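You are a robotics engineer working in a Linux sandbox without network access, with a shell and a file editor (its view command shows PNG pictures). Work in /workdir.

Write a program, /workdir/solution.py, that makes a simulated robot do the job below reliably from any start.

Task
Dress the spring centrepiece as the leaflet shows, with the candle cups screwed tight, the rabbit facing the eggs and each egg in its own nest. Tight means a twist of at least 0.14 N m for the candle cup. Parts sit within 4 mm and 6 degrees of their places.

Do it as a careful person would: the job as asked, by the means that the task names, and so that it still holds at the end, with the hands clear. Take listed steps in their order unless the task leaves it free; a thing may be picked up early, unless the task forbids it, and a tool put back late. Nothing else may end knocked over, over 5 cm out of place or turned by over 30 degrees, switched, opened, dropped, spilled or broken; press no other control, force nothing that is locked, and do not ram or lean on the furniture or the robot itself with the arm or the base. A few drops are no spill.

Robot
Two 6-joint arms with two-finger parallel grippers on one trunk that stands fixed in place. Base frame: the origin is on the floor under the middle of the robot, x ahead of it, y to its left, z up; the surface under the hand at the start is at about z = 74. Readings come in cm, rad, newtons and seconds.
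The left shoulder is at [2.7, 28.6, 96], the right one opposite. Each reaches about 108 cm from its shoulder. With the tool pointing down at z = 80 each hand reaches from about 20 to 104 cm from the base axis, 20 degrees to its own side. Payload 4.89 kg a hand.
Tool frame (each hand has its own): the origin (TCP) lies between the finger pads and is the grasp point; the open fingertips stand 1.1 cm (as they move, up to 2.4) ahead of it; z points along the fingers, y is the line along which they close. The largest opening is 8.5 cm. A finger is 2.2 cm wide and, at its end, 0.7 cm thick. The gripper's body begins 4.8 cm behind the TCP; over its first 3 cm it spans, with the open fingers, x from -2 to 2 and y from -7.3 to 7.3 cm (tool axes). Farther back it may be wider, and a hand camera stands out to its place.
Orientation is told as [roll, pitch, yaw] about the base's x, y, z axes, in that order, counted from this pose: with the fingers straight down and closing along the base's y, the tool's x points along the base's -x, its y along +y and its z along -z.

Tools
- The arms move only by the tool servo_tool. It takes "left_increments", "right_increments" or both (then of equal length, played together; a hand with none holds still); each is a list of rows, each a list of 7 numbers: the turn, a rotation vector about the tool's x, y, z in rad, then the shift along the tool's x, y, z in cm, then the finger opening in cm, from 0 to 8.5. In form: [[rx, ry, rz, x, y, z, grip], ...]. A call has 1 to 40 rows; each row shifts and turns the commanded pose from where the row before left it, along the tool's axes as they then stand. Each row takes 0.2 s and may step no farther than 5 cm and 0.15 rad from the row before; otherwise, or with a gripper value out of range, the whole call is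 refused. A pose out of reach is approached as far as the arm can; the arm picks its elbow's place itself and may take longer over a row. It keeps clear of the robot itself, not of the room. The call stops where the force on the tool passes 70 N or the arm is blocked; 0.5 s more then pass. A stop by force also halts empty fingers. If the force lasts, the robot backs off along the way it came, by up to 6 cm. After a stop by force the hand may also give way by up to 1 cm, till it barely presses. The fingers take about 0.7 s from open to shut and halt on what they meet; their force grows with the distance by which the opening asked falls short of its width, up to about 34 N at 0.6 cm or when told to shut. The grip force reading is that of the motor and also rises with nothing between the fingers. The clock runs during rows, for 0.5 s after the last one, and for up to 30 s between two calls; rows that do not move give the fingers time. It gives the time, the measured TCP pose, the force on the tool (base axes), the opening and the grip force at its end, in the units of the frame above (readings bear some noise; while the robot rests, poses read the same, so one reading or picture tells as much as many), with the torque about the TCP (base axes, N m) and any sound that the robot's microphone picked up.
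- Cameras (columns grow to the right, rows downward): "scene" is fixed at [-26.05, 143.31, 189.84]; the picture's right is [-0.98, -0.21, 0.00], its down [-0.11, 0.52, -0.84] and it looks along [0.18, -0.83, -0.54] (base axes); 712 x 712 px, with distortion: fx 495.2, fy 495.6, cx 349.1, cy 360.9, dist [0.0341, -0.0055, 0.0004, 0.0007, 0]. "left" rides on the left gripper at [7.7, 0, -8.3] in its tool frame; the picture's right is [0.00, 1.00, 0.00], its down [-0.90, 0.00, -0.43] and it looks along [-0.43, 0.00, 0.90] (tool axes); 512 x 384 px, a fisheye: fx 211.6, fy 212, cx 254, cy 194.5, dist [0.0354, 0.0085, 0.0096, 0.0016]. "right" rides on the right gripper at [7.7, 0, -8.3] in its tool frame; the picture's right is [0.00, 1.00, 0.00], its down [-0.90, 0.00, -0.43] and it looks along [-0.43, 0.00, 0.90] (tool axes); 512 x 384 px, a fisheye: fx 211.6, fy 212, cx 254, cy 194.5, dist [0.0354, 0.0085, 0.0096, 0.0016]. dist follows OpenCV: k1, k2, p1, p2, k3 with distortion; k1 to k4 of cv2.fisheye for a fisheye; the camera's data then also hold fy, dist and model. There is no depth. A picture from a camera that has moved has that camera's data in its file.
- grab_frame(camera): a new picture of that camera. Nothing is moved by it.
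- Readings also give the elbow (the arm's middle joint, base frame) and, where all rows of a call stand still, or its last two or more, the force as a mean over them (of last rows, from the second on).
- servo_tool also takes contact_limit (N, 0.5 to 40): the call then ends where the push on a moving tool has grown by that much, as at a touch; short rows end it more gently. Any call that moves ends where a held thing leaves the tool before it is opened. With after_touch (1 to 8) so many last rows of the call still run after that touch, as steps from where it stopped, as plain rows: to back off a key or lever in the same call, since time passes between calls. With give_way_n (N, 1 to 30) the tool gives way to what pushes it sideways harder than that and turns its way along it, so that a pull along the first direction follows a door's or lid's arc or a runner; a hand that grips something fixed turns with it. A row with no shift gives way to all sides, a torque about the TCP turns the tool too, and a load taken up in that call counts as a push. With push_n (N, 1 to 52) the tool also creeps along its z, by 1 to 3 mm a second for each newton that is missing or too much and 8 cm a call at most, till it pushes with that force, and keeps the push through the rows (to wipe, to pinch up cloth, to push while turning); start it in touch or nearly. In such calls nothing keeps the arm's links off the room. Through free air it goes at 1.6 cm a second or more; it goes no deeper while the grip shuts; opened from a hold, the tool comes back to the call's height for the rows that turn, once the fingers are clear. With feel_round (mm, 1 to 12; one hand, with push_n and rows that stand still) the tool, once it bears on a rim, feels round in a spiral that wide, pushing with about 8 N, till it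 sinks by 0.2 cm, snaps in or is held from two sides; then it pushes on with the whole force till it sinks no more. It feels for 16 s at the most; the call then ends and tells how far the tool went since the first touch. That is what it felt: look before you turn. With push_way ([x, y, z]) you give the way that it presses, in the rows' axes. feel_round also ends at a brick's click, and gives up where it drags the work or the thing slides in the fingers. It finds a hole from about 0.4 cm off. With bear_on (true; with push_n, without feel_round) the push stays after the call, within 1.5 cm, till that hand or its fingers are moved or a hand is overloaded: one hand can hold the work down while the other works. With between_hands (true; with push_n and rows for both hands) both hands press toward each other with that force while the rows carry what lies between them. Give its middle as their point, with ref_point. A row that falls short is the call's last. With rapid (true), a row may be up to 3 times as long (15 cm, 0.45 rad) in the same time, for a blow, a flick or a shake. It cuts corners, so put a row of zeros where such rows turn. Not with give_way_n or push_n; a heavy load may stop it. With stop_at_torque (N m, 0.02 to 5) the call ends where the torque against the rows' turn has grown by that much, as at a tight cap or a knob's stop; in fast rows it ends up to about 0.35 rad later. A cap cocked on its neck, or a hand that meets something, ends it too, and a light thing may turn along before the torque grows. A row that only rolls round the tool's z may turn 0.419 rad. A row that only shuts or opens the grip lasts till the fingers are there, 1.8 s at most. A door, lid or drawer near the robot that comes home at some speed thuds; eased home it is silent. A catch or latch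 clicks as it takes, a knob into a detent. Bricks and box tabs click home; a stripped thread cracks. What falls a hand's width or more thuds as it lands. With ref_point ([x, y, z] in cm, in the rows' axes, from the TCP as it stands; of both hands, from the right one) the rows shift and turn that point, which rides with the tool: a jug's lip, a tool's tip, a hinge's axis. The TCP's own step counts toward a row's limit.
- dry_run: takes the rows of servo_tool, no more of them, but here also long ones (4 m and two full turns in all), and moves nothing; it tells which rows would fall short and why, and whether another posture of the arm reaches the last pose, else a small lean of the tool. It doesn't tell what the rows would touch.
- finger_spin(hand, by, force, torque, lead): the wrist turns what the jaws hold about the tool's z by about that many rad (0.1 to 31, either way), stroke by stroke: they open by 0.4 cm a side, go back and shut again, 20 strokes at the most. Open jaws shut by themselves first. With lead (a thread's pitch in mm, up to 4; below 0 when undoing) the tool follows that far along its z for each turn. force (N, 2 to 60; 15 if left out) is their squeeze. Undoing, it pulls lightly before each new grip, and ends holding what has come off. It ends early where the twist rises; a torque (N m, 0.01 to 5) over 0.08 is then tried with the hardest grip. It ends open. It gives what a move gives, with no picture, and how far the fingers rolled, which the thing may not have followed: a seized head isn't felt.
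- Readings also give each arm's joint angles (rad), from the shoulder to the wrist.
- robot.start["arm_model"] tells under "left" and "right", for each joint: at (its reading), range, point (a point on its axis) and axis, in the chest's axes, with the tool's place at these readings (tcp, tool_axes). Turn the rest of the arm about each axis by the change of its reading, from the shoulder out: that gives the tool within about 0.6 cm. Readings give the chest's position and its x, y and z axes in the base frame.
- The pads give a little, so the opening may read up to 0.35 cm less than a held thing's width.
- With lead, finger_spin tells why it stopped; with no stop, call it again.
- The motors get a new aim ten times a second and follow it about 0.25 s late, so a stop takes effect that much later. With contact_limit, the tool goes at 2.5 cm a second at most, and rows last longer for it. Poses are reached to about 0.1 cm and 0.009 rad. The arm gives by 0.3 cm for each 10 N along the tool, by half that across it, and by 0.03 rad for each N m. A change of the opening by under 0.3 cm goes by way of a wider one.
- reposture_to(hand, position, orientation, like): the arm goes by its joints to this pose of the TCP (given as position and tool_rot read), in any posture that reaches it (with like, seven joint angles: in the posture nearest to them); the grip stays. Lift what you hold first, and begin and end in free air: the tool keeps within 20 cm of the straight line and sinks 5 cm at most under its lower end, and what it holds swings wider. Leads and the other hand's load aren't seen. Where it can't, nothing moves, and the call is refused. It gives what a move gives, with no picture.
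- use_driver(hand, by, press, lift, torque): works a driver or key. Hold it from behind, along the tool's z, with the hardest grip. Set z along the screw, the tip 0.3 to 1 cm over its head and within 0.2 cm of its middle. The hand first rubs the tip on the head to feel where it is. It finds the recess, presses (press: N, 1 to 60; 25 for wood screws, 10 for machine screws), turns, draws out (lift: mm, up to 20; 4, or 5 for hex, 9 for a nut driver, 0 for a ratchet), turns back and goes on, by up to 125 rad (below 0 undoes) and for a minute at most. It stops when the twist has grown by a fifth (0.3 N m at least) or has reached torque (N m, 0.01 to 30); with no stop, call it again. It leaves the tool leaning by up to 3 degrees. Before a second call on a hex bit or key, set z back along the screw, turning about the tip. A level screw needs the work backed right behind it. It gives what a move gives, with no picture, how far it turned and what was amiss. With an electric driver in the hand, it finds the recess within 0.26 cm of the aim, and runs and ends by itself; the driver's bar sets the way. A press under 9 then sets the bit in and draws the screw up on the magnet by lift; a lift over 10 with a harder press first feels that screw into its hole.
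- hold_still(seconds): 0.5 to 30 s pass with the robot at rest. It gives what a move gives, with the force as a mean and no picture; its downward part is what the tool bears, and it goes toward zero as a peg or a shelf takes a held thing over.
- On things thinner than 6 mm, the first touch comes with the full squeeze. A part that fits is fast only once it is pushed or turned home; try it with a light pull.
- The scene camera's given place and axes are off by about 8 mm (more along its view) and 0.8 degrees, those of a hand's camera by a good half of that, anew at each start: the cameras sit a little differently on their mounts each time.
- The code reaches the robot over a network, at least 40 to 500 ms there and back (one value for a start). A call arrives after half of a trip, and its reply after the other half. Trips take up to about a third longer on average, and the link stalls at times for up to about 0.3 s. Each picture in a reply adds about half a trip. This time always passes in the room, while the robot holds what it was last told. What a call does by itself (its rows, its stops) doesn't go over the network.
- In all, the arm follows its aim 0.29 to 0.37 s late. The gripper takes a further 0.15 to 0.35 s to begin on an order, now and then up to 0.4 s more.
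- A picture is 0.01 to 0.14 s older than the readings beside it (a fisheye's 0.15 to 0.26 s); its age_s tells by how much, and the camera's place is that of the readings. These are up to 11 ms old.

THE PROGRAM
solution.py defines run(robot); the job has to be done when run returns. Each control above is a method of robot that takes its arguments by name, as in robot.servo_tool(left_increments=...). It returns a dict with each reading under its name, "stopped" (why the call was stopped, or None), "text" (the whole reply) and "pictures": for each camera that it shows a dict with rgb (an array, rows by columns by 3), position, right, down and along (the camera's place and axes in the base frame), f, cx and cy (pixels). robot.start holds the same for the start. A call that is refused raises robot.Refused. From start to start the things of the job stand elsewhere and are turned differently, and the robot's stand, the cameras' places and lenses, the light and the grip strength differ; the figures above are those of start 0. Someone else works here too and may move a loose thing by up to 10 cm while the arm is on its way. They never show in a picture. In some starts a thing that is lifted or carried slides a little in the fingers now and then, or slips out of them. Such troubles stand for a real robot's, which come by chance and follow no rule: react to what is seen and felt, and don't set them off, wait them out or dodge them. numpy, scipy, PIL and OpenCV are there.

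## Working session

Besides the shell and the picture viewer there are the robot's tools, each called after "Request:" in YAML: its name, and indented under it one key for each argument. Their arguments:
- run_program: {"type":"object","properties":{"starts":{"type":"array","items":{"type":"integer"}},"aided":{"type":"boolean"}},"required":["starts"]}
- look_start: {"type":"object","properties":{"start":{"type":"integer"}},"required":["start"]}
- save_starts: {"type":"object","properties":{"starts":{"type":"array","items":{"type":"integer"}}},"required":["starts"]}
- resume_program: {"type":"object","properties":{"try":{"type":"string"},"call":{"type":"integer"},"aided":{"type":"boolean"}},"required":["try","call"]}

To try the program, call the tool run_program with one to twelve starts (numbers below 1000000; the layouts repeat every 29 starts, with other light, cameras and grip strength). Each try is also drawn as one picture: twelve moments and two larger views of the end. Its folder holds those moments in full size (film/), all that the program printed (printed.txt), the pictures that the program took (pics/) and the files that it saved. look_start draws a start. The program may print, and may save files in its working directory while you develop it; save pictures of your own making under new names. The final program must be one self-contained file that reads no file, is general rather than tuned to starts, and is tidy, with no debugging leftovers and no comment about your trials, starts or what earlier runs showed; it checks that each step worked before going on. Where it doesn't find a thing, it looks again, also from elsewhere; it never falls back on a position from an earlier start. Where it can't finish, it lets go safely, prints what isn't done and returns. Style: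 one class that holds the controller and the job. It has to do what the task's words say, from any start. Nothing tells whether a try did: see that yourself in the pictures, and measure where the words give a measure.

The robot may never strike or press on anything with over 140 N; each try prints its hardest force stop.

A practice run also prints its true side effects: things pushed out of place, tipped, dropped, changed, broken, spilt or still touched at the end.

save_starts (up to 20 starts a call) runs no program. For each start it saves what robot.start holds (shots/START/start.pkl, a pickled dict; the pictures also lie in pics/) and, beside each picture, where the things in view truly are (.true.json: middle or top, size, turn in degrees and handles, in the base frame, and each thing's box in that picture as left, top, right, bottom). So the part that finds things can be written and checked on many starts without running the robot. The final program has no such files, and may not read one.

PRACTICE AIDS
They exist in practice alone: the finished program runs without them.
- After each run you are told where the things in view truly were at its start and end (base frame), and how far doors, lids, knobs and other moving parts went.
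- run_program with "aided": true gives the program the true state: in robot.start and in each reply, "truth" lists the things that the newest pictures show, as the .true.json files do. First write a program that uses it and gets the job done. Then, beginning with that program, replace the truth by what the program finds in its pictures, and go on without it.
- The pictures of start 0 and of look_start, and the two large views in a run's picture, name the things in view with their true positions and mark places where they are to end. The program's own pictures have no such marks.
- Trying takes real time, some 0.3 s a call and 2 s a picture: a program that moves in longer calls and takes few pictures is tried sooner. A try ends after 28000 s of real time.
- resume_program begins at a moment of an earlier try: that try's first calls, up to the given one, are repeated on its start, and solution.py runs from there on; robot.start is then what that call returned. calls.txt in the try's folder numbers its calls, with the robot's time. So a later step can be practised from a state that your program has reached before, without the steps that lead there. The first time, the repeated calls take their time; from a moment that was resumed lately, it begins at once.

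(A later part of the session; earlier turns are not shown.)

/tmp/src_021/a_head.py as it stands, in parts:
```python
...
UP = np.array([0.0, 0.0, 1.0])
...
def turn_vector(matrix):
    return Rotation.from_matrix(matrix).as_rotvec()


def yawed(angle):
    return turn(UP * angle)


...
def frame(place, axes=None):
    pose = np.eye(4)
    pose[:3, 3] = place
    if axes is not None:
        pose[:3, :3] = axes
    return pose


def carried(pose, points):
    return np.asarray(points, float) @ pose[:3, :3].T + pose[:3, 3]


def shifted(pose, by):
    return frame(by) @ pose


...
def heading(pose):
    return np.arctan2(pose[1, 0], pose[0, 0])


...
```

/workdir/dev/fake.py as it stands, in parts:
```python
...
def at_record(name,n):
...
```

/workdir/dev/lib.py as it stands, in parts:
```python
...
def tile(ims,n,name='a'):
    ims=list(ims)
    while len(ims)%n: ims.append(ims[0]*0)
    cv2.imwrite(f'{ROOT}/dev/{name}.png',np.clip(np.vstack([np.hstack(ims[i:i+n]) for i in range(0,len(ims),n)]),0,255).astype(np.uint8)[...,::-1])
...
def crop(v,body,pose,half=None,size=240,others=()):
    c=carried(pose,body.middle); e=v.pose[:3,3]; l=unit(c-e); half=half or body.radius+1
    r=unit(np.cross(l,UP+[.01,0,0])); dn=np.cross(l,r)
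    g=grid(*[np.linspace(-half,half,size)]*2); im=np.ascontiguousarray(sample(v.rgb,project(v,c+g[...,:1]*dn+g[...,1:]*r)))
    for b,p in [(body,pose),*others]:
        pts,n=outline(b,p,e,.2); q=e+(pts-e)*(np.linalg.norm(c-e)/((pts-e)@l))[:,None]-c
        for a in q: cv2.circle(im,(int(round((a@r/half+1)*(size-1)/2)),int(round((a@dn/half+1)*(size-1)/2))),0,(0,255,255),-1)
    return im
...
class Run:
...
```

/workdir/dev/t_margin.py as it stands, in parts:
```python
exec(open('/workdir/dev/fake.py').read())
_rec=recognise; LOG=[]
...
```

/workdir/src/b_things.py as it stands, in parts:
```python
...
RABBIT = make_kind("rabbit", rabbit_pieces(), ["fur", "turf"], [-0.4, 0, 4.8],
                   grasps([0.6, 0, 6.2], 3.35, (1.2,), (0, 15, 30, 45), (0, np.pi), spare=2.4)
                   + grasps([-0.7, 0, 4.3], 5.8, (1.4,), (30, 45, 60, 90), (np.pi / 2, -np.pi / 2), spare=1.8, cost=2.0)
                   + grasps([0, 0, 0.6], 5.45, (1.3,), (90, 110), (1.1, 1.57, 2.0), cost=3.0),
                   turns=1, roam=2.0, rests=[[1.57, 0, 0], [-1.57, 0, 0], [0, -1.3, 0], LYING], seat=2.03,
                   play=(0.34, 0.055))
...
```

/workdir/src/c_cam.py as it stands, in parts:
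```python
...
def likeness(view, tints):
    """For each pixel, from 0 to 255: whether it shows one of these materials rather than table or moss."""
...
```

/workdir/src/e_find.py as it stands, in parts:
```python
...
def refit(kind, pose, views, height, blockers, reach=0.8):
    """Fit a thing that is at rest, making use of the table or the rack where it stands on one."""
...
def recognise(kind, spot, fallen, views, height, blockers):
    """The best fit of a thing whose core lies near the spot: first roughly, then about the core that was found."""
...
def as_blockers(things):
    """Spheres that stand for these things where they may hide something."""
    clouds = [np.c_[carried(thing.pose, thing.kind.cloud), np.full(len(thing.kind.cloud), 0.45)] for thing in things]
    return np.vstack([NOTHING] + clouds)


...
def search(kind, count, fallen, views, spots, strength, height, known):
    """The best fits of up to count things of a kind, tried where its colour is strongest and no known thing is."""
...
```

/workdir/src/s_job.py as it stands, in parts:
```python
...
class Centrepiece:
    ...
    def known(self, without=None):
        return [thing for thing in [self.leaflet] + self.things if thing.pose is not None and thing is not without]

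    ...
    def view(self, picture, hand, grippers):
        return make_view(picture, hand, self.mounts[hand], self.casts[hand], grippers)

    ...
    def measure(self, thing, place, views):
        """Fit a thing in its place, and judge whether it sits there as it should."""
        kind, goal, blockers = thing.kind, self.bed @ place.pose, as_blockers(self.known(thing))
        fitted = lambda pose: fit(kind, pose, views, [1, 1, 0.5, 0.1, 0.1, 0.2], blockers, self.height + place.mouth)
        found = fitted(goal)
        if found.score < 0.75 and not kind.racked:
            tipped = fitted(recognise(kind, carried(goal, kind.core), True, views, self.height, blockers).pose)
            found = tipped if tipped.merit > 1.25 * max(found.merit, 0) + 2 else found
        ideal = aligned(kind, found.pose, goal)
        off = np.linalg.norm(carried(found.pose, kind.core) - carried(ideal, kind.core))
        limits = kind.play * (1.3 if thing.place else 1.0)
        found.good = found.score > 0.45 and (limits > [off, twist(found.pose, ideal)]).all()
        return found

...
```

View /workdir/dev/a.png

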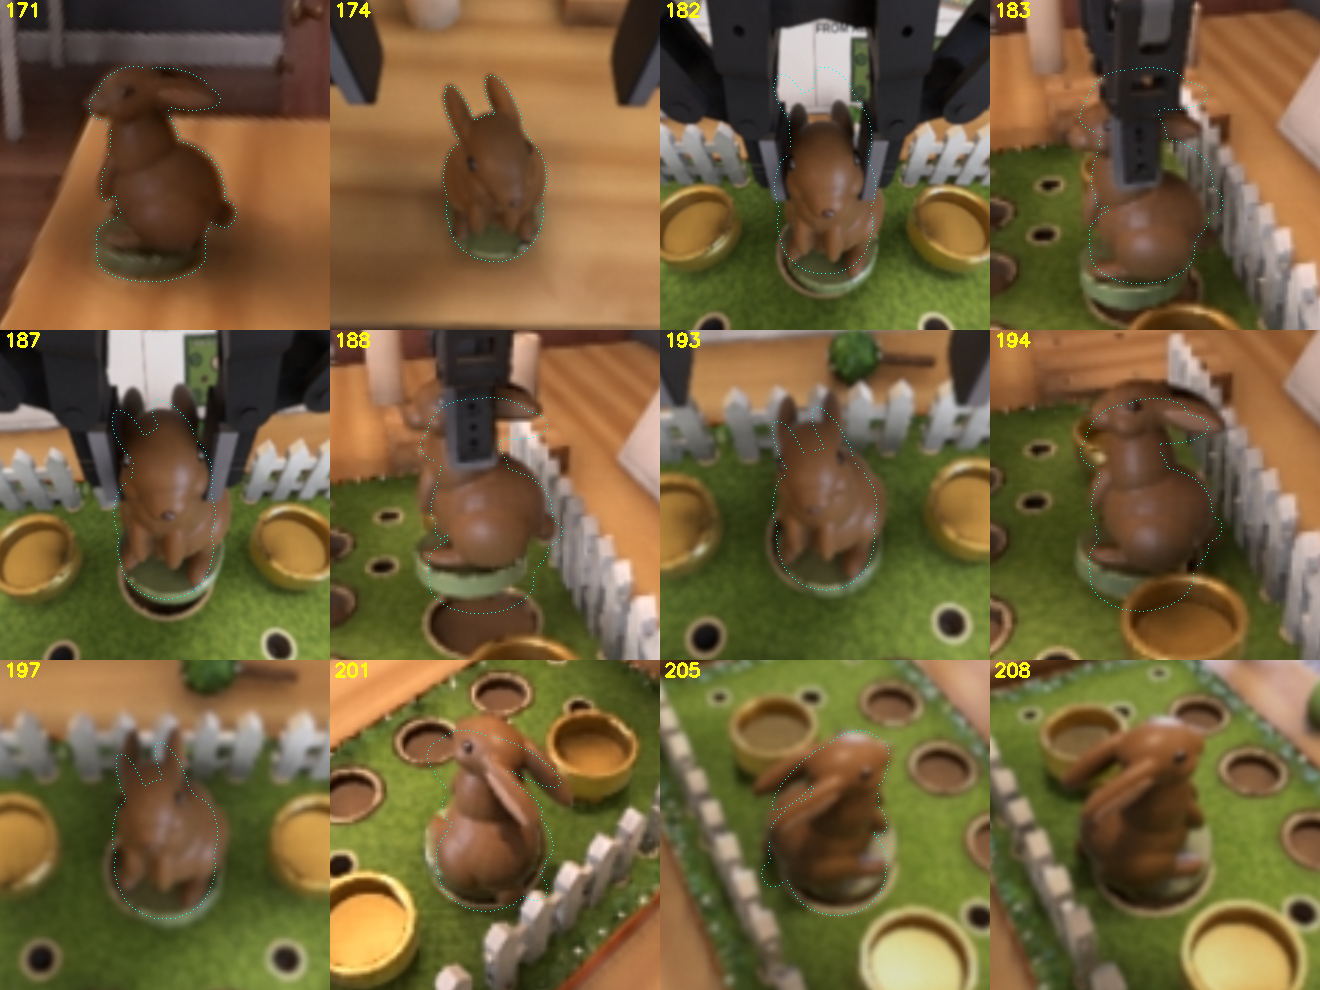

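```bash
cd /workdir; cat > /tmp/a.py <<'E'
exec(open('/workdir/dev/fake.py').read())
R=Run('023_start70')
c=at_record('023_start70',215)
vs=[R.view(n) for n in (208,212,215)]
bl=as_blockers(c.known())
goal=c.bed@c.places[5].pose
print('goal',goal[:3,3],np.degrees(heading(goal)))
res=[]
for yaw in np.arange(-60,61,15):
  for dz in (0,0.8):
    p=shifted(goal@frame([0,0,0],yawed(np.radians(yaw))),UP*dz)
    f=refit(RABBIT,p,vs,c.height,bl,1.2)
    res.append(f)
    print(yaw,dz,'%.2f %.1f %.1f'%(f.score,f.shown,f.merit),(inv(goal)@f.pose)[:3,3],np.degrees(turn_vector((inv(goal)@f.pose)[:3,:3])))
b=max(res,key=lambda f:f.merit)
t=time.time(); f=recognise(RABBIT,carried(goal,RABBIT.core),True,vs,c.height,bl); print('recognise',time.time()-t,'%.2f %.1f %.1f'%(f.score,f.shown,f.merit),(inv(goal)@f.pose)[:3,3],np.degrees(turn_vector((inv(goal)@f.pose)[:3,:3])))
ims=[crop(v,RABBIT,b.pose,half=8,size=330) for v in vs]+[crop(v,RABBIT,f.pose,half=8,size=330) for v in vs]
for v in vs:
    w=Record(**vars(v)); w.rgb=np.repeat(likeness(v,RABBIT.tints)[...,None],3,2); ims.append(crop(w,RABBIT,b.pose,half=8,size=330))
tile(ims,3)
E
python /tmp/a.py
```

```text
goal [71.01 -0.98 76.03] 177.39397862671942
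-60 0 0.42 2.3 23.3 [ 0.14 -0.01  0.22] [  1.41  -2.52 -61.24]
-60 0.8 0.46 2.6 36.5 [ 0.05 -0.07  0.77] [ -0.7  -3.4 -57.2]
-45 0 0.40 2.4 21.7 [0.32 0.01 0.12] [  1.84  -4.18 -45.48]
-45 0.8 0.42 2.7 31.2 [ 0.06 -0.15  0.86] [ -1.49  -3.38 -44.87]
-30 0 0.39 2.3 20.5 [ 0.34  0.03 -0.11] [  1.34  -3.61 -30.09]
-30 0.8 0.43 2.8 35.0 [0.29 0.1  0.92] [  1.49  -4.41 -22.78]
-15 0 0.64 2.6 85.5 [0.72 0.4  0.64] [  6.44  -9.14 -19.45]
-15 0.8 0.55 2.7 66.3 [0.66 0.44 0.73] [  5.    -6.41 -15.45]
0 0 0.42 2.3 25.4 [0.52 0.27 0.4 ] [  3.83  -5.69 -10.19]
0 0.8 0.45 2.7 38.0 [0.4  0.37 0.82] [  3.16  -2.69 -10.15]
15 0 0.37 2.3 14.3 [ 0.45  0.08 -0.05] [-0.45 -1.97 12.93]
15 0.8 0.38 2.7 21.4 [0.1  0.44 0.99] [ 5.74 -1.97 12.45]
30 0 0.33 2.3 4.9 [0.33 0.13 0.15] [ 1.2  -4.29 27.8 ]
30 0.8 0.37 2.7 17.3 [-0.1   0.4   0.92] [ 4.89 -1.19 27.13]
45 0 0.32 2.3 2.2 [-0.01  0.3   0.2 ] [ 1.72 -0.75 43.31]
45 0.8 0.33 2.3 7.0 [0.06 0.34 0.69] [ 1.24  0.01 43.41]
60 0 0.31 2.4 1.6 [ 0.49  0.16 -0.04] [-1.6  -2.35 57.01]
60 0.8 0.35 2.6 12.3 [0.2  0.3  0.72] [ 1.5  -1.99 58.62]
recognise 8.302685737609863 0.41 2.4 25.6 [1.43 1.2  1.09] [ 17.6  -67.58  30.41]
```

View /workdir/dev/a.png

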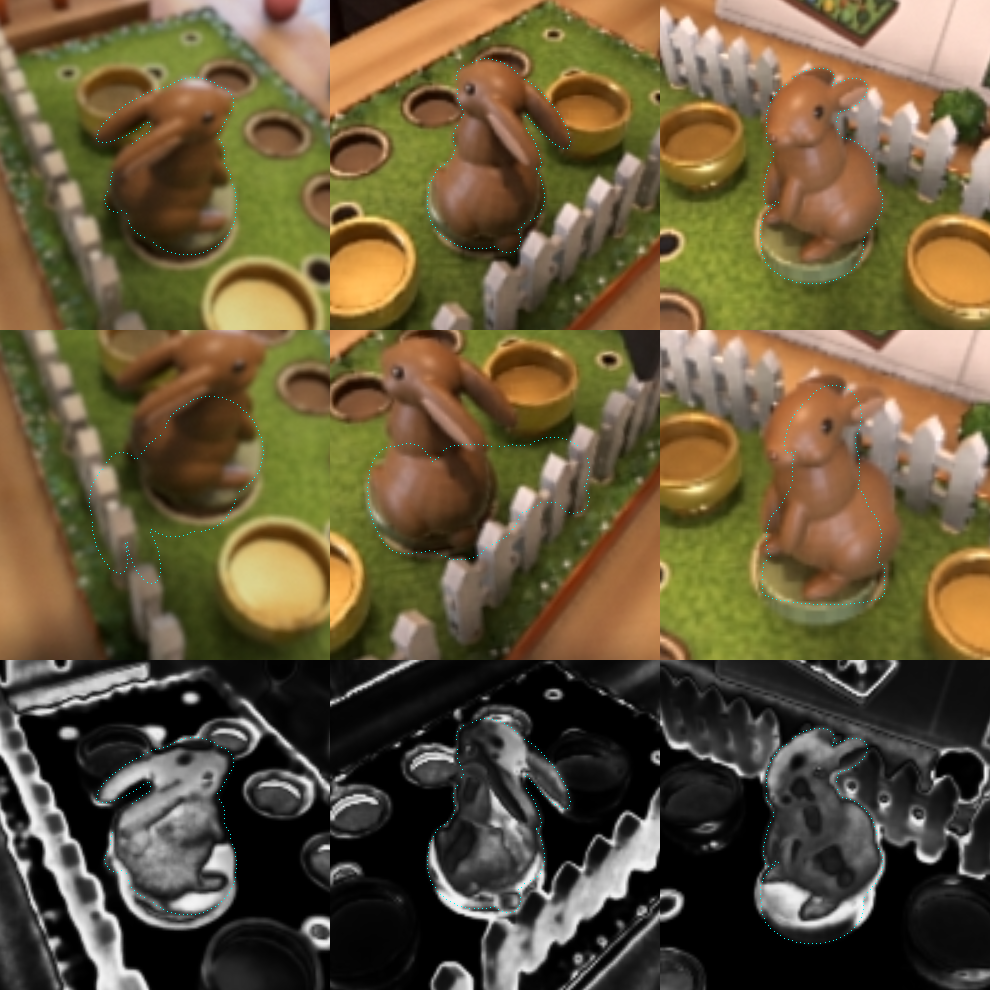

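```bash
cd /workdir; cat > dev/t_scores.py <<'E'
import re,glob,sys,collections,numpy as np
H=collections.defaultdict(list); I=collections.defaultdict(list)
for f in sum([glob.glob(f'/workdir/runs/{p}_start*/log.txt') for p in sys.argv[1:]],[]):
    k=None
    for l in open(f):
        m=re.search(r'PLAN ([a-z ]+) \[',l) or re.search(r'laying (\w+ candle)',l)
        if m: k='egg' if 'egg' in m.group(1) else m.group(1)
        m=re.search(r'held ([\d.]+)/([\d.]+)',l)
        if m: H[k].append((float(m.group(1)),f.split('/')[-2],l.split()[0]))
        m=re.search(r'inspect ([a-z ]+?) (True|FAILED) ([\d.]+)/',l)
        if m: I['egg' if 'egg' in m.group(1) else m.group(1)].append((float(m.group(3)),m.group(2),f.split('/')[-2],l.split()[0]))
for k,v in H.items():
    v.sort(); print('held',k,len(v),np.percentile([x[0] for x in v],[1,5,50]).round(2),v[:4])
for k,v in I.items():
    g=sorted(x for x in v if x[1]=='True'); b=sorted(x for x in v if x[1]!='True')
    print('insp',k,len(g),np.percentile([x[0] for x in g],[0,1,5,50]).round(2),'failed',len(b),[x[0] for x in b])
E
python dev/t_scores.py 016 017 020 021 023
```

```text
held candle cup 129 [0.59 0.63 0.73] [(0.57, '020_start21', '[124'), (0.59, '021_start28', '[66'), (0.6, '020_start21', '[129'), (0.62, '020_start26', '[62')]
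held fence 219 [0.45 0.67 0.83] [(0.42, '021_start39', '[1173'), (0.44, '021_start39', '[1168'), (0.45, '021_start39', '[1163'), (0.47, '021_start39', '[1178')]
held rabbit 80 [0.46 0.57 0.68] [(0.37, '023_start70', '[188'), (0.49, '023_start70', '[183'), (0.55, '020_start23', '[191'), (0.57, '020_start26', '[235')]
held carrot 166 [0.52 0.57 0.72] [(0.47, '021_start27', '[367'), (0.51, '021_start27', '[373'), (0.52, '021_start27', '[342'), (0.52, '021_start27', '[347')]
held boxwood ball 317 [0.52 0.57 0.67] [(0.36, '023_start66', '[362'), (0.46, '016_start2', '[599'), (0.52, '016_start0', '[308'), (0.52, '017_start17', '[402')]
held egg 188 [0.47 0.5  0.7 ] [(0.43, '020_start24', '[691'), (0.46, '020_start23', '[436'), (0.47, '016_start0', '[389'), (0.47, '021_start28', '[487')]
held short candle 55 [0.78 0.79 0.89] [(0.78, '023_start64', '[561'), (0.78, '023_start66', '[655'), (0.79, '020_start25', '[485'), (0.79, '023_start67', '[844')]
held tall candle 53 [0.8  0.81 0.89] [(0.8, '017_start19', '[476'), (0.8, '023_start67', '[861'), (0.8, '023_start69', '[626'), (0.81, '023_start69', '[594')]
insp candle cup 76 [0.6  0.61 0.64 0.68] failed 5 [0.57, 0.63, 0.67, 0.69, 0.75]
insp fence 300 [0.46 0.7  0.73 0.81] failed 5 [0.3, 0.33, 0.39, 0.44, 0.45]
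insp rabbit 86 [0.57 0.59 0.59 0.68] failed 12 [0.37, 0.48, 0.57, 0.58, 0.58, 0.59, 0.6, 0.62, 0.66, 0.68, 0.69, 0.71]
insp carrot 407 [0.47 0.54 0.59 0.68] failed 0 []
insp boxwood ball 387 [0.51 0.56 0.62 0.7 ] failed 20 [0.13, 0.26, 0.32, 0.35, 0.61, 0.64, 0.64, 0.65, 0.67, 0.67, 0.68, 0.68, 0.69, 0.7, 0.7, 0.71, 0.71, 0.71, 0.71, 0.76]
insp egg 391 [0.5  0.58 0.68 0.83] failed 13 [0.6, 0.63, 0.75, 0.76, 0.79, 0.81, 0.82, 0.84, 0.85, 0.86, 0.87, 0.89, 0.9]
insp short candle 95 [0.75 0.79 0.82 0.89] failed 0 []
insp tall candle 102 [0.77 0.79 0.81 0.87] failed 0 []
```

```bash
cd /workdir; python dev/odd.py runs/023_start65 runs/023_start67 runs/023_start71 | cut -c1-200
```

```text
===== runs/023_start65
[120 421] PLAN fence [64.66 25.46 75.01] lean 0 left [7.88 0. 1.2 ] cost 1.4 tilt 0 0 room 1.9 2.0
     [139 463] servo_tool left {'push_n': 8, 'give_way_n': 2} None [0.3, 2.1, 4.6] 0.8 [77.64 -7.78 81.25]
[144 468] PLAN fence [70.15 25.82 75.01] lean 0 left [ 7.88 11. 1.2 ] cost 1.3 tilt 0 0 room 2.0 1.5
     [157 496] servo_tool left {'push_n': 8, 'give_way_n': 2} None [1.1, 0.5, 7.0] 0.82 [77.63 3.31 81.73]
[162 500] PLAN rabbit [76.66 43.27 74.01] lean 0 left [2.18 0. 2.03] cost 2.7 tilt 15 15 room 2.0 2.0
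     [170 522] DROP rabbit [75.06 21.2 86.95] rel bed [ 5.2 28.87 12.94]
     [171 527] lose rabbit [71.96 -7.63 79.3 ]
     [171 527] TROUBLE fill RuntimeError('the rabbit slipped out of the fingers')
     [181 543] SEARCH rabbit [72.37 -7.62 77.01] None
     [205 612] SEARCH rabbit None (array([84.97, 23.66, 76.3 ]), 99)
     [205 612] lose rabbit [80.25 24.34 76.94]
     [205 612] TROUBLE fill LookupError('no grasp takes the rabbit to its place')
     [214 642] SEARCH rabbit [84.97 23.66 77.01] (array([85. , 23.63, 76.19]), 99)
     [214 642] lose rabbit [80.29 24.39 76.88]
     [214 642] TROUBLE fill LookupError('no grasp takes the rabbit to its place')
[364 979] PLAN boxwood ball [ 84.99 -42.86 75.87] lean 89 right [ -6.6 -14.9 1. ] cost 3.3 tilt 44 45 room 2.0 2.0
     [367 985] lose boxwood ball [ 84.99 -42.86 75.87]
     [376 1000] SEARCH boxwood ball [ 85.39 -48.64 77.01] (array([ 83.8 , -48.46, 75.87]), 88)
     [376 1000] SEARCH rabbit [ 85.39 -48.64 77.01] None
     [376 1000] near 0.07 [-1.58 0.19 -0.15] [ -1. -0.5 -18.4] AGAIN
[449 1171] PLAN pink egg [ 66.11 -48.61 74.01] lean 0 right [-6.6 9.39 1.7 ] cost 1.3 tilt 0 0 room 2.0 1.0
     [456 1191] DROP pink egg [ 64.64 -19.89 86.84] rel bed [ -5.02 -12.3 12.83]
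     [457 1196] lose pink egg [63.28 1.98 79.33]
     [457 1196] TROUBLE fill RuntimeError('the pink egg slipped out of the fingers')
     [468 1211] SEARCH pink egg [63.28 1.98 77.01] None
     [468 1211] SEARCH rabbit [63.28 1.98 77.01] None
     [493 1282] SEARCH pink egg None (array([ 66.47, -21.96, 78.6 ]), 104)
     [493 1282] SEARCH rabbit None (array([84.96, 23.67, 76.28]), 99)
[493 1282] PLAN pink egg [ 65.11 -20.31 79.15] lean 104 right RELAY [-13.61 -23.45 0. ] cost 28.3 tilt 50 57 room -0.3 2.0
     [497 1313] servo_tool right {'contact_limit': 6}  the force on the tool changed by as much as was asked [-0.9, -0.8, 1.8] 4.35 [ 67.23 -23.88 80.33]
     [498 1315] TROUBLE fill RuntimeError('the fingers missed the pink egg')
[498 1315] PLAN pink egg [ 65.04 -20.51 79.5 ] lean 110 right RELAY [-13.61 -23.45 0. ] cost 30.3 tilt 55 57 room -0.3 2.0
     [502 1331] servo_tool right {'contact_limit': 6}  the force on the tool changed by as much as was asked [-1.4, -0.9, 1.2] 4.35 [ 67.45 -24.1 80.48]
     [503 1332] TROUBLE fill RuntimeError('the fingers missed the pink egg')
[503 1332] PLAN pink egg [ 65.03 -20.57 79.58] lean 112 right RELAY [-13.61 -23.45 0. ] cost 32.1 tilt 44 70 room -0.3 2.0
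     [507 1349] servo_tool right {'contact_limit': 6}  the force on the tool changed by as much as was asked [-0.7, -1.0, 0.1] 4.35 [ 66.93 -23.35 80.32]
     [514 1366] held 0.88/1.2 [ 0.81 -0.24 -0.39] [ -6.1 -15.8 0.1] bed [0. 0.]
[526 1384] PLAN pink egg [ 56.11 -30.96 74.01] lean 0 left [-6.6 9.39 1.7 ] cost 1.8 tilt 0 0 room 2.0 1.0
     [544 1425] DROP by laying short candle left 8.492639745974621 [85.03 38.75 76.01]
     [547 1433] lose tall candle [82.54 18.67 74.01]
     [556 1448] SEARCH tall candle [82.53 18.67 77.01] (array([83.45, 11.76, 76.06]), 91)
     [556 1448] NEIGHBOUR moved
     [556 1448] near 0.81 [0. 0. 0.] [0. 0. 0.] AGAIN
[556 1448] PLAN short candle [84.16 4.51 74.01] lean 0 left [ 2.4 -7.8 4.67] cost 2.0 tilt 0 0 room 1.5 1.0
     [570 1481] servo_tool left {'push_n': 8, 'give_way_n': 2} None [1.9, 1.0, 6.9] 3.97 [ 72.18 -15.29 83.45]
     [575 1485] DROP by laying tall candle left 4.690181553602114 [88.64 31.93 76.01]
     [589 1519] lose tall candle [88.6 31.84 76.15]
     [599 1534] SEARCH tall candle [89.95 36.92 77.01] (array([89.96, 36.92, 75.95]), 89)
     [603 1548] WICK tall candle bottom 0.0102 looked
     [603 1548] WICK tall candle top 0.0260 unseen
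[603 1548] PLAN tall candle [88.6 31.85 76.02] lean 91 left RELAY [20.58 45.36 2. ] cost 11.1 tilt 1 0 room 2.0 2.0
     [624 1594] WICK tall candle bottom 0.0407 looked
     [624 1594] WICK tall candle top 0.0260 unseen
[643 1635] REVIEW
     [665 1670] inspect green egg FAILED 0.89/3.9 [-0.27 0.31 0.03] [-30.3 -23.8 -0. ]
     [674 1687] inspect green egg FAILED 0.86/2.5 [-0.31 0.35 0. ] [-34.7 -20.9 -0. ]
[674 1687] PLAN rabbit [80.24 24.35 76.91] lean 99 left RELAY [-18.96 49.27 2.75] cost 21.2 tilt 19 0 room 2.0 2.0
[691 1732] PLAN rabbit [51.71 42.87 76.95] lean 100 left RELAY [-18.96 49.27 2.75] cost 21.0 tilt 20 0 room 2.0 2.0
[708 1766] PLAN rabbit [51.69 42.68 77.03] lean 100 left RELAY [-18.96 49.27 2.75] cost 21.0 tilt 21 0 room 2.0 2.0
[725 1802] PLAN rabbit [51.65 42.74 77.02] lean 100 left RELAY [-18.96 49.27 2.75] cost 21.1 tilt 21 0 room 2.0 2.0
[742 1836] PLAN rabbit [51.57 42.7 77. ] lean 100 left RELAY [-18.96 49.27 2.75] cost 21.0 tilt 20 0 room 2.0 2.0
[759 1871] PLAN rabbit [51.55 43.41 77.03] lean 100 left RELAY [-18.96 49.27 2.75] cost 21.1 tilt 21 0 room 2.0 2.0
[776 1907] PLAN rabbit [51.6 42.84 77.02] lean 100 left RELAY [-18.96 49.27 2.75] cost 21.0 tilt 21 0 room 2.0 2.0
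[793 1943] PLAN rabbit [51.46 43.1 76.99] lean 100 left RELAY [-18.96 49.27 2.75] cost 21.0 tilt 21 0 room 2.0 2.0
[810 1978] PLAN rabbit [51.62 42.63 77.02] lean 100 left RELAY [-18.96 49.27 2.75] cost 21.0 tilt 21 0 room 2.0 2.0
[827 2013] PLAN rabbit [51.64 42.64 77.02] lean 100 left RELAY [-18.96 49.27 2.75] cost 21.1 tilt 21 0 room 2.0 2.0
[844 2048] PLAN green egg [ 63.51 -17.85 76.24] lean 41 right [-6.6 -9.39 1.7 ] cost 6.8 tilt 26 15 room 0.3 0.6
     [848 2058] servo_tool right {'contact_limit': 6}  the force on the tool changed by as much as was asked [0.0, -1.0, 0.2] 4.38 [ 62.45 -16.17 79.42]
[883 2118] PLAN rabbit [51.71 42.7 76.99] lean 100 left RELAY [-18.96 49.27 2.75] cost 21.0 tilt 21 0 room 2.0 2.0
[900 2164] PLAN rabbit [51.55 42.77 77.01] lean 101 left RELAY [-18.96 49.27 2.75] cost 21.0 tilt 20 0 room 2.0 2.0
[917 2199] PLAN rabbit [51.6 42.79 76.98] lean 100 left RELAY [-18.96 49.27 2.75] cost 21.0 tilt 20 0 room 2.0 2.0
[934 2234] PLAN rabbit [51.51 42.56 76.98] lean 100 left RELAY [-18.96 49.27 2.75] cost 21.0 tilt 20 0 room 2.0 2.0
[951 2270] PLAN rabbit [51.49 42.6 76.97] lean 100 left RELAY [-18.96 49.27 2.75] cost 21.0 tilt 20 0 room 2.0 2.0
[968 2304] PLAN rabbit [51.57 42.4 76.94] lean 100 left RELAY [-18.96 49.27 2.75] cost 21.0 tilt 20 0 room 2.0 2.0
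[985 2338] PLAN rabbit [51.82 42.66 76.96] lean 101 left RELAY [-18.96 49.27 2.75] cost 21.0 tilt 20 0 room 2.0 2.0
[1002 2372] PLAN rabbit [51.57 42.8 76.96] lean 101 left RELAY [-18.96 49.27 2.75] cost 21.0 tilt 20 0 room 2.0 2.0
[1019 2408] PLAN rabbit [51.6 42.76 76.98] lean 100 left RELAY [-18.96 49.27 2.75] cost 21.0 tilt 21 0 room 2.0 2.0
[1036 2442] PLAN rabbit [51.71 42.82 76.98] lean 100 left RELAY [-18.96 49.27 2.75] cost 21.0 tilt 20 0 room 2.0 2.0
===== runs/023_start67
[151 512] PLAN rabbit [46.4 29.38 74.01] lean 0 left [2.18 0. 2.03] cost 1.1 tilt 0 0 room 2.0 2.0
     [159 540] DROP rabbit [62.22 -4.53 85.15] rel bed [ 1.41 2.07 11.13]
     [160 543] lose rabbit [63.2 -6.7 80.66]
     [160 543] TROUBLE fill RuntimeError('the rabbit slipped out of the fingers')
     [161 545] SHORT left [60.69 -6.74 94.77] [-0.07 0. -1. ] [60.54 -6.55 93.64] [-0.07 -0. -1. ] [0.531, 0.648, 0.0, 1.223, 1.81, 1.532, 0.529] [ 44.83 -15.63 99.98] t: 545.2 | left_position: [
     [162 547] TROUBLE look_for RuntimeError("the left hand didn't get where it was sent (it fell short)")
     [186 586] SEARCH rabbit None (array([65.13, -5.57, 78.78]), 96)
     [186 586] lose rabbit [69.81 -6.69 78.89]
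     [186 586] TROUBLE fill LookupError('no grasp takes the rabbit to its place')
     [196 638] SEARCH rabbit [65.13 -5.57 77.01] None
     [220 709] SEARCH rabbit None (array([65.15, -5.57, 78.84]), 95)
     [220 709] lose rabbit [69.84 -6.7 78.87]
     [220 709] TROUBLE fill LookupError('no grasp takes the rabbit to its place')
[289 887] PLAN boxwood ball [ 48.54 -49.18 75.61] lean 88 right [ 3.49 14.9 1. ] cost 3.3 tilt 43 45 room 1.3 1.4
     [297 913] DROP boxwood ball [ 55.08 -22.23 87.25] rel bed [ -5.77 -15.68 13.24]
     [298 919] lose boxwood ball [64.17 8.43 79.32]
     [298 919] servo_tool right {} None [0.2, -0.5, 0.1] 0.04 [63.51 8.01 86.04] ['heard: thud']
     [298 919] TROUBLE fill RuntimeError('the boxwood ball slipped out of the fingers')
     [309 940] SEARCH boxwood ball [64.2 8.42 77.01] None
     [309 940] SEARCH rabbit [64.2 8.42 77.01] None
     [334 1013] SEARCH boxwood ball None None
     [334 1013] SEARCH rabbit None None
     [358 1082] SEARCH boxwood ball None (array([ 43.55, -23.41, 77.66]), 69)
     [358 1082] SEARCH rabbit None None
[382 1184] PLAN boxwood ball [ 47.89 -20.19 75.56] lean 69 right [ 3.49 -14.9 1. ] cost 5.5 tilt 30 55 room 0.8 1.1
     [385 1193] lose boxwood ball [ 47.89 -20.19 75.56]
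     [394 1214] SEARCH boxwood ball [ 43.55 -23.41 77.01] None
     [394 1214] SEARCH rabbit [ 43.55 -23.41 77.01] None
     [418 1286] SEARCH boxwood ball None None
     [418 1286] SEARCH rabbit None None
     [442 1355] SEARCH boxwood ball None None
     [442 1355] SEARCH rabbit None None
     [442 1355] TROUBLE fill LookupError("the boxwood ball wasn't found")
[483 1478] PLAN boxwood ball [ 52.16 -32.72 75.76] lean 90 right [-6.6 14.9 1. ] cost 6.5 tilt 20 70 room 0.7 2.0
     [496 1516] servo_tool right {'push_n': 8, 'give_way_n': 2} None [0.5, 1.4, 5.7] 3.81 [53.27 9.67 81.62]
     [526 1572] SEARCH boxwood ball None None
     [526 1572] SEARCH rabbit None (array([65.1 , -5.57, 78.79]), 96)
     [550 1641] SEARCH boxwood ball None None
     [550 1641] TROUBLE fill LookupError("the boxwood ball wasn't found")
     [574 1709] SEARCH boxwood ball None None
     [598 1778] SEARCH boxwood ball None (array([52.7 , 6.18, 77.18]), 112)
[598 1778] PLAN boxwood ball [51.62 11.44 79.36] lean 112 left RELAY [-14.28 27.28 1.85] cost 22.9 tilt 54 45 room 0.1 1.5
     [601 1817] lose boxwood ball [51.62 11.44 79.36]
     [612 1838] SEARCH boxwood ball [52.7 6.18 77.01] None
     [639 1916] SEARCH boxwood ball None None
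     [663 1985] SEARCH boxwood ball None (array([52.69, 6.28, 77.29]), 113)
     [663 1985] near 0.15 [-0.01 0.1 0.11] [ 0.7 0.3 -0.4] AGAIN
[663 1985] PLAN boxwood ball [51.66 11.53 79.53] lean 113 left RELAY [-14.28 27.28 1.85] cost 19.6 tilt 53 45 room 0.2 1.5
     [666 2024] lose boxwood ball [51.66 11.53 79.53]
     [677 2044] SEARCH boxwood ball [52.69 6.28 77.01] None
     [704 2122] SEARCH boxwood ball None None
     [728 2192] TROUBLE fill LookupError("the boxwood ball wasn't found")
[782 2332] PLAN pink egg [ 57.58 -55.2 74.01] lean 0 right [-6.6 9.39 1.7 ] cost 1.1 tilt 0 0 room 2.0 1.0
     [800 2373] DROP by laying short candle left 6.059712641909048 [78.41 26.38 76.01]
     [816 2419] lose short candle [78.43 26.32 75.79]
     [825 2435] SEARCH boxwood ball [77.53 22.94 77.01] None
     [825 2435] SEARCH short candle [77.53 22.94 77.01] (array([77.7 , 23. , 75.94]), 90)
     [828 2454] WICK short candle bottom 0.0072 looked
     [831 2460] WICK short candle top 0.0447 looked
[831 2460] PLAN short candle [78.6 26.38 75.95] lean 90 left [ 2.4 -7.8 4.67] cost 6.0 tilt 45 45 room 1.3 1.7
     [850 2504] DROP by laying tall candle left 5.539412257899818 [46.86 42.07 76.01]
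     [864 2545] lose tall candle [46.88 42.06 76.21]
     [875 2566] SEARCH boxwood ball [45.53 36.99 77.01] None
     [875 2566] SEARCH tall candle [45.53 36.99 77.01] (array([45.51, 37.08, 75.97]), 90)
     [878 2574] WICK tall candle bottom 0.0078 looked
     [881 2580] WICK tall candle top 0.0380 looked
[899 2624] REVIEW
     [921 2662] lose rabbit [69.77 -6.74 78.87]
     [921 2662] TROUBLE fill LookupError('no grasp takes the rabbit to its place')
     [931 2690] SEARCH boxwood ball [65.1 -5.57 77.01] (array([ 64.7 , -22.9 , 78.74]), 82)
     [931 2690] SEARCH rabbit [65.1 -5.57 77.01] None
     [955 2762] SEARCH rabbit None (array([65.5 , -6.37, 78.77]), 89)
[955 2762] PLAN rabbit [60.7 -6.09 78.69] lean 89 right RELAY [ -4.34 -43.19 2.75] cost 23.9 tilt 21 20 room 0.6 2.0
     [959 2798] near 0.50 [ 0.34 -0.19 -0.14] [ 6.4 -4.5 -0.8] AGAIN
[959 2798] PLAN rabbit [61.07 -6.18 78.21] lean 86 right RELAY [ -0.12 -42.45 0. ] cost 34.0 tilt 28 60 room -0.3 2.0
     [962 2818] lose rabbit [61.07 -6.18 78.21]
     [972 2835] SEARCH rabbit [65.85 -6.56 77.01] None
     [996 2909] SEARCH rabbit None (array([65.6 , -6.14, 79.66]), 84)
     [996 2909] near 0.19 [-0.24 0.42 1.04] [173.3 17.9 18.1] AGAIN
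[996 2909] PLAN rabbit [61.01 -7.49 79.17] lean 84 left RELAY [19.68 31.5 2.75] cost 39.6 tilt 35 33 room -0.1 1.2
     [999 2947] lose rabbit [61.01 -7.49 79.17]
     [1011 2972] SEARCH rabbit [65.6 -6.14 77.01] None
     [1035 3042] SEARCH rabbit None (array([65.5 , -7.14, 78.45]), 92)
     [1035 3042] near 0.20 [-0.1 -1. -1.21] [ -8.3 7.5 -33.7] AGAIN
     [1035 3042] lose rabbit [60.9 -5.72 78.58]
     [1035 3042] TROUBLE fill LookupError('no grasp takes the rabbit to its place')
[1035 3042] PLAN boxwood ball [ 70.25 -24.41 77.93] lean 82 right RELAY [-14.36 -20.74 1.85] cost 15.0 tilt 46 0 room 0.3 2.0
     [1038 3077] lose boxwood ball [ 70.25 -24.41 77.93]
     [1048 3101] SEARCH boxwood ball [ 64.7 -22.9 77.01] None
     [1048 3101] SEARCH rabbit [ 64.7 -22.9 77.01] None
     [1072 3174] SEARCH boxwood ball None None
     [1072 3174] SEARCH rabbit None (array([64.93, -6.5 , 79.56]), 86)
     [1096 3245] SEARCH boxwood ball None (array([52.7 , 6.19, 77.15]), 113)
     [1096 3245] near 0.21 [-12. 29.09 -1.59] [ 3.5 -45.7 108.8] AGAIN
[1096 3245] PLAN boxwood ball [51.59 11.43 79.38] lean 113 left RELAY [-16.29 29.88 1.85] cost 21.7 tilt 53 45 room 0.1 1.5
     [1099 3281] lose boxwood ball [51.59 11.43 79.38]
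     [1108 3298] SEARCH boxwood ball [52.7 6.19 77.01] None
     [1132 3369] SEARCH boxwood ball None None
     [1156 3441] TROUBLE fill LookupError("the boxwood ball wasn't found")
     [1180 3510] SEARCH boxwood ball None None
     [1204 3580] TROUBLE fill LookupError("the boxwood ball wasn't found")
[1204 3580] REVIEW
     [1224 3641] inspect fence FAILED 0.44/2.0 [ 0.14 -0.03 -0.08] [-0.4 -3.6 -0.5]
===== runs/023_start71
[160 530] PLAN rabbit [73.4 39.06 73.95] lean 0 left [2.18 0. 2.03] cost 1.7 tilt 0 0 room 2.0 2.0
     [168 557] DROP rabbit [74.29 -1.97 85.29] rel bed [ 1.57 6.21 11.34]
     [169 561] lose rabbit [74.32 -8.42 79.54]
     [169 561] TROUBLE fill RuntimeError('the rabbit slipped out of the fingers')
     [180 582] SEARCH rabbit [74.71 -8.44 76.95] (array([67.16, -8.35, 79.15]), 98)
[180 582] PLAN rabbit [71.34 -6.04 79.74] lean 98 right RELAY [-17.88 7.15 0. ] cost 10.5 tilt 38 60 room 2.0 2.0
[284 850] PLAN boxwood ball [ 69.39 -40.12 75.58] lean 89 right [ 3.49 14.9 1. ] cost 4.5 tilt 44 45 room 0.7 1.4
     [292 879] DROP boxwood ball [72.27 -9.47 90. ] rel bed [ 0.14 -1.42 16.05]
     [293 884] lose boxwood ball [76.84 6.71 79.24]
     [293 884] TROUBLE fill RuntimeError('the boxwood ball slipped out of the fingers')
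     [303 900] SEARCH boxwood ball [76.82 6.7 76.95] (array([ 76.94, -12.75, 78.66]), 88)
[303 900] PLAN boxwood ball [ 88.54 -46.19 75.41] lean 87 right [ 3.49 14.9 1. ] cost 3.9 tilt 42 45 room 1.3 1.0
     [323 965] servo_tool right {'push_n': 8, 'give_way_n': 2} None [-1.4, -1.0, 7.8] 3.53 [76.8 7.29 81.95]
[382 1100] PLAN boxwood ball [ 71.18 -13.34 78.45] lean 88 left RELAY [-19.76 21.67 1.85] cost 28.0 tilt 2 0 room -0.3 2.0
     [387 1124] servo_tool left {'contact_limit': 6}  the force on the tool changed by as much as was asked [0.6, -0.1, 0.0] 4.64 [ 76.88 -12.8 82.42]
     [388 1126] TROUBLE fill RuntimeError('the fingers missed the boxwood ball')
[388 1126] PLAN boxwood ball [ 71.19 -13.33 78.45] lean 88 right RELAY [-16.24 -19.97 1.85] cost 28.2 tilt 2 0 room -0.3 2.0
     [393 1153] servo_tool right {'contact_limit': 6}  the force on the tool changed by as much as was asked [0.2, 0.8, 2.1] 4.64 [ 77. -12.79 82.4 ]
     [394 1154] TROUBLE fill RuntimeError('the fingers missed the boxwood ball')
[394 1154] PLAN boxwood ball [ 71.19 -13.3 78.5 ] lean 88 right RELAY [-17.12 17.46 1.85] cost 29.3 tilt 2 0 room -0.3 2.0
     [397 1176] near 0.72 [ 0.16 -0.12 0.28] [ 0.4 -3.8 -1.3] AGAIN
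[397 1176] PLAN boxwood ball [ 71.36 -13.28 78.4 ] lean 85 right RELAY [-18.53 9.94 1.85] cost 30.7 tilt 30 0 room -0.3 2.0
     [401 1200] servo_tool right {'contact_limit': 6}  the force on the tool changed by as much as was asked [-0.3, -0.1, 1.0] 4.64 [ 77.06 -15.51 83.54]
     [402 1202] TROUBLE fill RuntimeError('the fingers missed the boxwood ball')
[402 1202] PLAN boxwood ball [ 71.21 -13.31 78.51] lean 88 right RELAY [-17.12 17.46 1.85] cost 29.3 tilt 2 0 room -0.3 2.0
     [406 1226] servo_tool right {'contact_limit': 6}  the force on the tool changed by as much as was asked [1.0, 0.0, 0.9] 4.64 [ 76.94 -12.8 82.46]
     [407 1228] TROUBLE fill RuntimeError('the fingers missed the boxwood ball')
[407 1228] PLAN boxwood ball [ 71.3 -13.31 78.43] lean 87 left RELAY [-19.76 21.67 1.85] cost 32.0 tilt 3 0 room -0.3 2.0
     [412 1251] servo_tool left {'contact_limit': 6}  the force on the tool changed by as much as was asked [0.5, 0.3, 1.1] 4.64 [ 76.92 -12.81 82.42]
     [413 1253] TROUBLE fill RuntimeError('the fingers missed the boxwood ball')
[413 1253] PLAN boxwood ball [ 71.18 -13.32 78.47] lean 88 right RELAY [-18.53 9.94 1.85] cost 32.3 tilt 2 0 room -0.3 2.0
     [418 1280] servo_tool right {'contact_limit': 6}  the force on the tool changed by as much as was asked [0.4, 0.1, 1.0] 4.64 [ 76.9 -12.66 82.39]
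     [419 1282] TROUBLE fill RuntimeError('the fingers missed the boxwood ball')
[419 1282] PLAN boxwood ball [ 71.19 -13.28 78.54] lean 89 right RELAY [-17.12 17.46 1.85] cost 33.5 tilt 1 0 room -0.3 2.0
     [423 1307] servo_tool right {'contact_limit': 6}  the force on the tool changed by as much as was asked [-0.2, 0.1, 0.5] 4.64 [ 76.99 -12.96 82.42]
     [424 1309] TROUBLE fill RuntimeError('the fingers missed the boxwood ball')
[424 1309] PLAN boxwood ball [ 71.29 -13.31 78.42] lean 87 right RELAY [-18.53 9.94 1.85] cost 34.8 tilt 30 0 room -0.3 2.0
     [428 1333] servo_tool right {'contact_limit': 6}  the force on the tool changed by as much as was asked [0.9, -0.1, 0.1] 4.64 [ 77.14 -15.63 83.54]
     [429 1335] TROUBLE fill RuntimeError('the fingers missed the boxwood ball')
[429 1335] PLAN boxwood ball [ 71.22 -13.28 78.54] lean 89 right RELAY [-18.53 9.94 1.85] cost 38.1 tilt 15 0 room -0.4 2.0
     [433 1354] servo_tool right {'contact_limit': 6}  the force on the tool changed by as much as was asked [1.3, -0.9, -0.5] 1.54 [ 73.75 -14.08 82.31]
     [434 1356] TROUBLE fill RuntimeError('the fingers missed the boxwood ball')
[486 1462] PLAN pink egg [ 53.06 -29.89 73.95] lean 0 right [-6.6 9.39 1.7 ] cost 1.2 tilt 0 0 room 2.0 1.0
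     [504 1498] DROP by laying short candle left 5.944041061498208 [66.12 39.91 75.95]
     [518 1538] lose short candle [66.08 39.87 75.97]
     [529 1563] SEARCH short candle [69.46 38.96 76.95] (array([69.3 , 38.18, 75.97]), 91)
     [533 1580] WICK short candle top 0.0654 looked
     [537 1592] WICK short candle bottom 0.0096 looked
[537 1592] PLAN short candle [65.92 39.08 76. ] lean 91 left [ 2.4 -7.8 4.67] cost 6.2 tilt 34 57 room 2.0 1.3
     [555 1638] DROP by laying tall candle left 5.646066737009124 [66.57 29.64 75.95]
     [569 1678] lose tall candle [66.68 29.64 76.19]
     [579 1692] SEARCH tall candle [61.61 31.02 76.95] (array([61.67, 30.62, 75.95]), 90)
     [583 1708] WICK tall candle bottom 0.0109 looked
     [587 1721] WICK tall candle top 0.0616 looked
[605 1760] REVIEW
     [627 1800] lose boxwood ball [ 71.2 -13.34 78.5 ]
     [627 1800] TROUBLE fill LookupError('no grasp takes the boxwood ball to its place')
     [636 1833] SEARCH boxwood ball [ 76.96 -12.71 76.95] (array([ 77.03, -12.83, 78.76]), 86)
[636 1833] PLAN boxwood ball [78.39 -7.2 78.4 ] lean 86 left RELAY [-12.79 24.79 1.85] cost 33.1 tilt 30 0 room -0.2 2.0
     [640 1860] lose boxwood ball [78.39 -7.2 78.4 ]
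     [651 1880] SEARCH boxwood ball [ 77.03 -12.83 76.95] (array([ 77.05, -12.89, 78.47]), 92)
     [651 1880] near 0.47 [ 0.02 -0.06 -0.29] [ 3.1 6.2 106.8] AGAIN
[651 1880] PLAN boxwood ball [ 71.27 -13.23 78.66] lean 92 left RELAY [-17.04 32.78 1.85] cost 40.0 tilt 49 25 room -0.4 1.8
     [655 1912] servo_tool left {'contact_limit': 6}  the force on the tool changed by as much as was asked [0.7, 1.5, -0.9] 1.71 [ 71.56 -11.39 80.55]
     [656 1914] TROUBLE fill RuntimeError('the fingers missed the boxwood ball')
[656 1914] PLAN boxwood ball [ 71.34 -13.04 78.87] lean 94 left RELAY [-21.79 21.48 1.85] cost 42.5 tilt 49 45 room -0.4 1.5
     [660 1934] lose boxwood ball [ 71.34 -13.04 78.87]
     [672 1959] SEARCH boxwood ball [ 77.12 -12.93 76.95] (array([ 80.05, -27.08, 75.94]), 71)
     [672 1959] near 0.25 [ 2.93 -14.15 -2.52] [ -5.6 -29.9 -87.4] AGAIN
[672 1959] PLAN boxwood ball [ 80.07 -21.59 74.07] lean 71 right RELAY [-18.56 9.91 1.85] cost 39.6 tilt 24 0 room -0.4 2.0
     [675 1987] near 0.43 [ 0.11 -0.24 -0.41] [ 4.3 -0.3 -0.8] AGAIN
     [675 1987] lose boxwood ball [ 80.27 -21.71 74.07]
     [675 1987] TROUBLE fill LookupError('no grasp takes the boxwood ball to its place')
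[675 1987] REVIEW
     [705 2052] SEARCH boxwood ball [ 80.16 -27.32 76.95] (array([ 76.93, -12.7 , 78.53]), 106)
[705 2052] PLAN boxwood ball [ 71.39 -13.35 80.13] lean 106 left RELAY [-21.79 21.48 1.85] cost 38.1 tilt 47 45 room -0.3 1.5
     [708 2078] near 0.67 [ 0.13 -0.12 -0. ] [-0.1 -3.9 -1.9] AGAIN
[708 2078] PLAN boxwood ball [ 71.4 -13.28 79.75] lean 102 left RELAY [-21.79 21.48 1.85] cost 40.5 tilt 42 45 room -0.4 1.5
     [711 2093] near 0.56 [-0.1 -0.03 0.08] [-0.5 -3.1 -3.7] AGAIN
[711 2093] PLAN boxwood ball [ 71.23 -12.93 79.52] lean 99 left RELAY [-21.79 21.48 1.85] cost 42.0 tilt 36 45 room -0.4 1.5
     [714 2110] near 0.74 [-0.07 -0.11 -0.06] [ 0.4 -4.1 1.8] AGAIN
[714 2110] PLAN boxwood ball [ 71.12 -13.23 79.04] lean 95 left RELAY [-19.33 19.88 1.85] cost 39.1 tilt 35 25 room -0.3 1.8
     [717 2132] near 0.72 [ 0.09 0.01 -0.16] [ 0.1 -2.5 0.1] AGAIN
[717 2132] PLAN boxwood ball [ 71.2 -13.24 78.63] lean 92 left RELAY [-17.04 32.78 1.85] cost 40.3 tilt 49 25 room -0.3 1.8
     [720 2154] near 0.71 [ 0.53 0. -0.05] [-0. 0.8 0. ] AGAIN
[720 2154] PLAN boxwood ball [ 71.73 -13.24 78.67] lean 93 right RELAY [-19.33 19.88 1.85] cost 39.9 tilt 15 0 room -0.5 2.0
     [723 2174] lose boxwood ball [ 71.73 -13.24 78.67]
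     [733 2196] SEARCH boxwood ball [ 77.52 -12.95 76.95] (array([ 81.55, -24.98, 80.2 ]), 39)
     [733 2196] near 0.42 [ 4.03 -12.03 1.87] [ 0.4 -64.9 -49.4] AGAIN
[733 2196] PLAN boxwood ball [ 80.27 -21.56 75.7 ] lean 39 right [ -6.6 -14.9 1. ] cost 6.4 tilt 24 20 room 1.2 1.5
     [736 2213] lose boxwood ball [ 80.27 -21.56 75.7 ]
     [745 2229] SEARCH boxwood ball [ 81.55 -24.98 76.95] (array([ 77.03, -12.99, 78.74]), 72)
     [745 2229] near 0.35 [-4.52 11.99 -1.47] [ 14.6 -52.6 -44.1] AGAIN
     [745 2229] lose boxwood ball [ 81.79 -10.19 76.98]
     [745 2229] TROUBLE fill LookupError('no grasp takes the boxwood ball to its place')
```

```bash
cd /workdir; cat > dev/t_slips.py <<'E'
import re,glob,sys
for f in sorted(glob.glob('/workdir/runs/*/log.txt')):
    L=open(f).read().split('\n'); plan=''
    for i,l in enumerate(L):
        if 'PLAN' in l: plan=l
        if 'slipped out' in l and not any('DROP' in x and 'laying' not in x for x in L[i-4:i]):
            print(f.split('/')[-2],re.sub(' +',' ',plan)[:70]); 
            for x in L[i-3:i+3]:
                if any(w in x for w in('width','lose','left the','SEARCH')): print('      ',re.sub(r'; the commanded pose is now the measured one| +',' ',x)[:170])
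E
python dev/t_slips.py; ls runs/*/log.txt | wc -l; grep -h " width " runs/0{16,17,20,21,23}*/log.txt | wc -l
```

```text
016_start5 [162 506] PLAN rabbit [66.69 20.07 73.99] lean 0 left [2.18 0. 2.03] c
       [168 518] width 3.36 3.36
       [170 524] lose rabbit [67.63 17.39 85.09]
       [170 524] servo_tool left {} stopped in row 9 (left hand): the held thing left the tool  [0.2, 0.6, 0.0] 0.0 [67.65 18.19 92.5 ] 
       [179 537] SEARCH rabbit [67.73 16.89 89.88] (array([65.77, 18.46, 78.79]), 0)
017_start16 [419 1066] PLAN tall candle [71.9 48.25 73.98] lean 0 left [2.4 7.8 4.
       [425 1082] width 3.95 3.95
       [426 1088] lose tall candle [65.04 13.87 86.64]
       [426 1088] servo_tool left {} stopped in row 25 (left hand): the held thing left the tool  [0.2, -0.2, 0.1] 0.02 [65.01 13.82 94.64] 
       [436 1108] SEARCH tall candle [65.02 13.84 91.89] (array([66.79, 26.77, 78.54]), 90)
020_start23 [223 749] PLAN carrot [ 74.9 -36.06 74.78] lean 0 right [-2.81 6.25 1.
       [235 782] lose carrot [72.13 -7.6 74.48]
       [235 782] servo_tool right {'contact_limit': 4} stopped in row 19 (right hand): the held thing left the tool  [-0.9, -0.6, 0.9] 0.0 [72.29 -7.58 79.99] ['heard: thud']
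020_start24 [502 1398] PLAN carrot [ 49.19 -21.71 74.42] lean 83 right [ -2. -12.2
       [508 1423] lose carrot [ 49.29 -21.64 76.25]
       [517 1445] SEARCH carrot [ 50.46 -25.1 76.81] (array([ 49.71, -24.76, 74.88]), 83)
021_start28 [218 746] PLAN rabbit [55.44 12.02 74.04] lean 0 right [2.18 0. 2.03] 
       [225 767] width 3.33 3.33
       [226 770] lose rabbit [55.57 11.82 85.17]
       [226 770] servo_tool right {} stopped in row 8 (right hand): the held thing left the tool  [0.7, -0.3, 0.6] 0.0 [55.15 11.41 92.64] 
       [237 788] SEARCH rabbit [55.85 12.1 77.04] (array([55.09, 11.18, 78.84]), 0)
021_start37 [194 650] PLAN rabbit [64.18 -2.04 79.64] lean 95 left RELAY [-18.7 -3
       [201 705] lose rabbit [64.13 -2.29 81.38]
       [213 731] SEARCH rabbit [61.78 -6.47 77. ] (array([63.22, -3.96, 79. ]), 93)
021_start39 [712 1883] PLAN tall candle [68.37 42.06 73.98] lean 0 left [2.4 7.8 4
       [718 1905] width 4.0 4.0
       [719 1908] lose tall candle [68.4 41.53 86.62]
       [719 1908] servo_tool left {} stopped in row 8 (left hand): the held thing left the tool  [-0.1, -0.1, 0.0] 0.02 [68.44 41.58 94.66] 
       [729 1930] SEARCH tall candle [68.42 41.56 76.98] (array([68.29, 42.26, 79.23]), 0)
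023_start70 [781 1969] PLAN tall candle [58.77 22.75 76.02] lean 90 left [2.4 7.8 
       [787 1988] width 3.99 3.99
       [789 1996] lose tall candle [59.51 19.45 93.11]
       [789 1996] servo_tool left {} stopped in row 15 (left hand): the held thing left the tool  [-1.0, 0.4, 0.7] 0.0 [62.68 27.52 95.3 ] ['heard: thud']
       [798 2010] SEARCH tall candle [61.51 24.23 77. ] (array([61.76, 32.66, 76.06]), 89)
47
945
```

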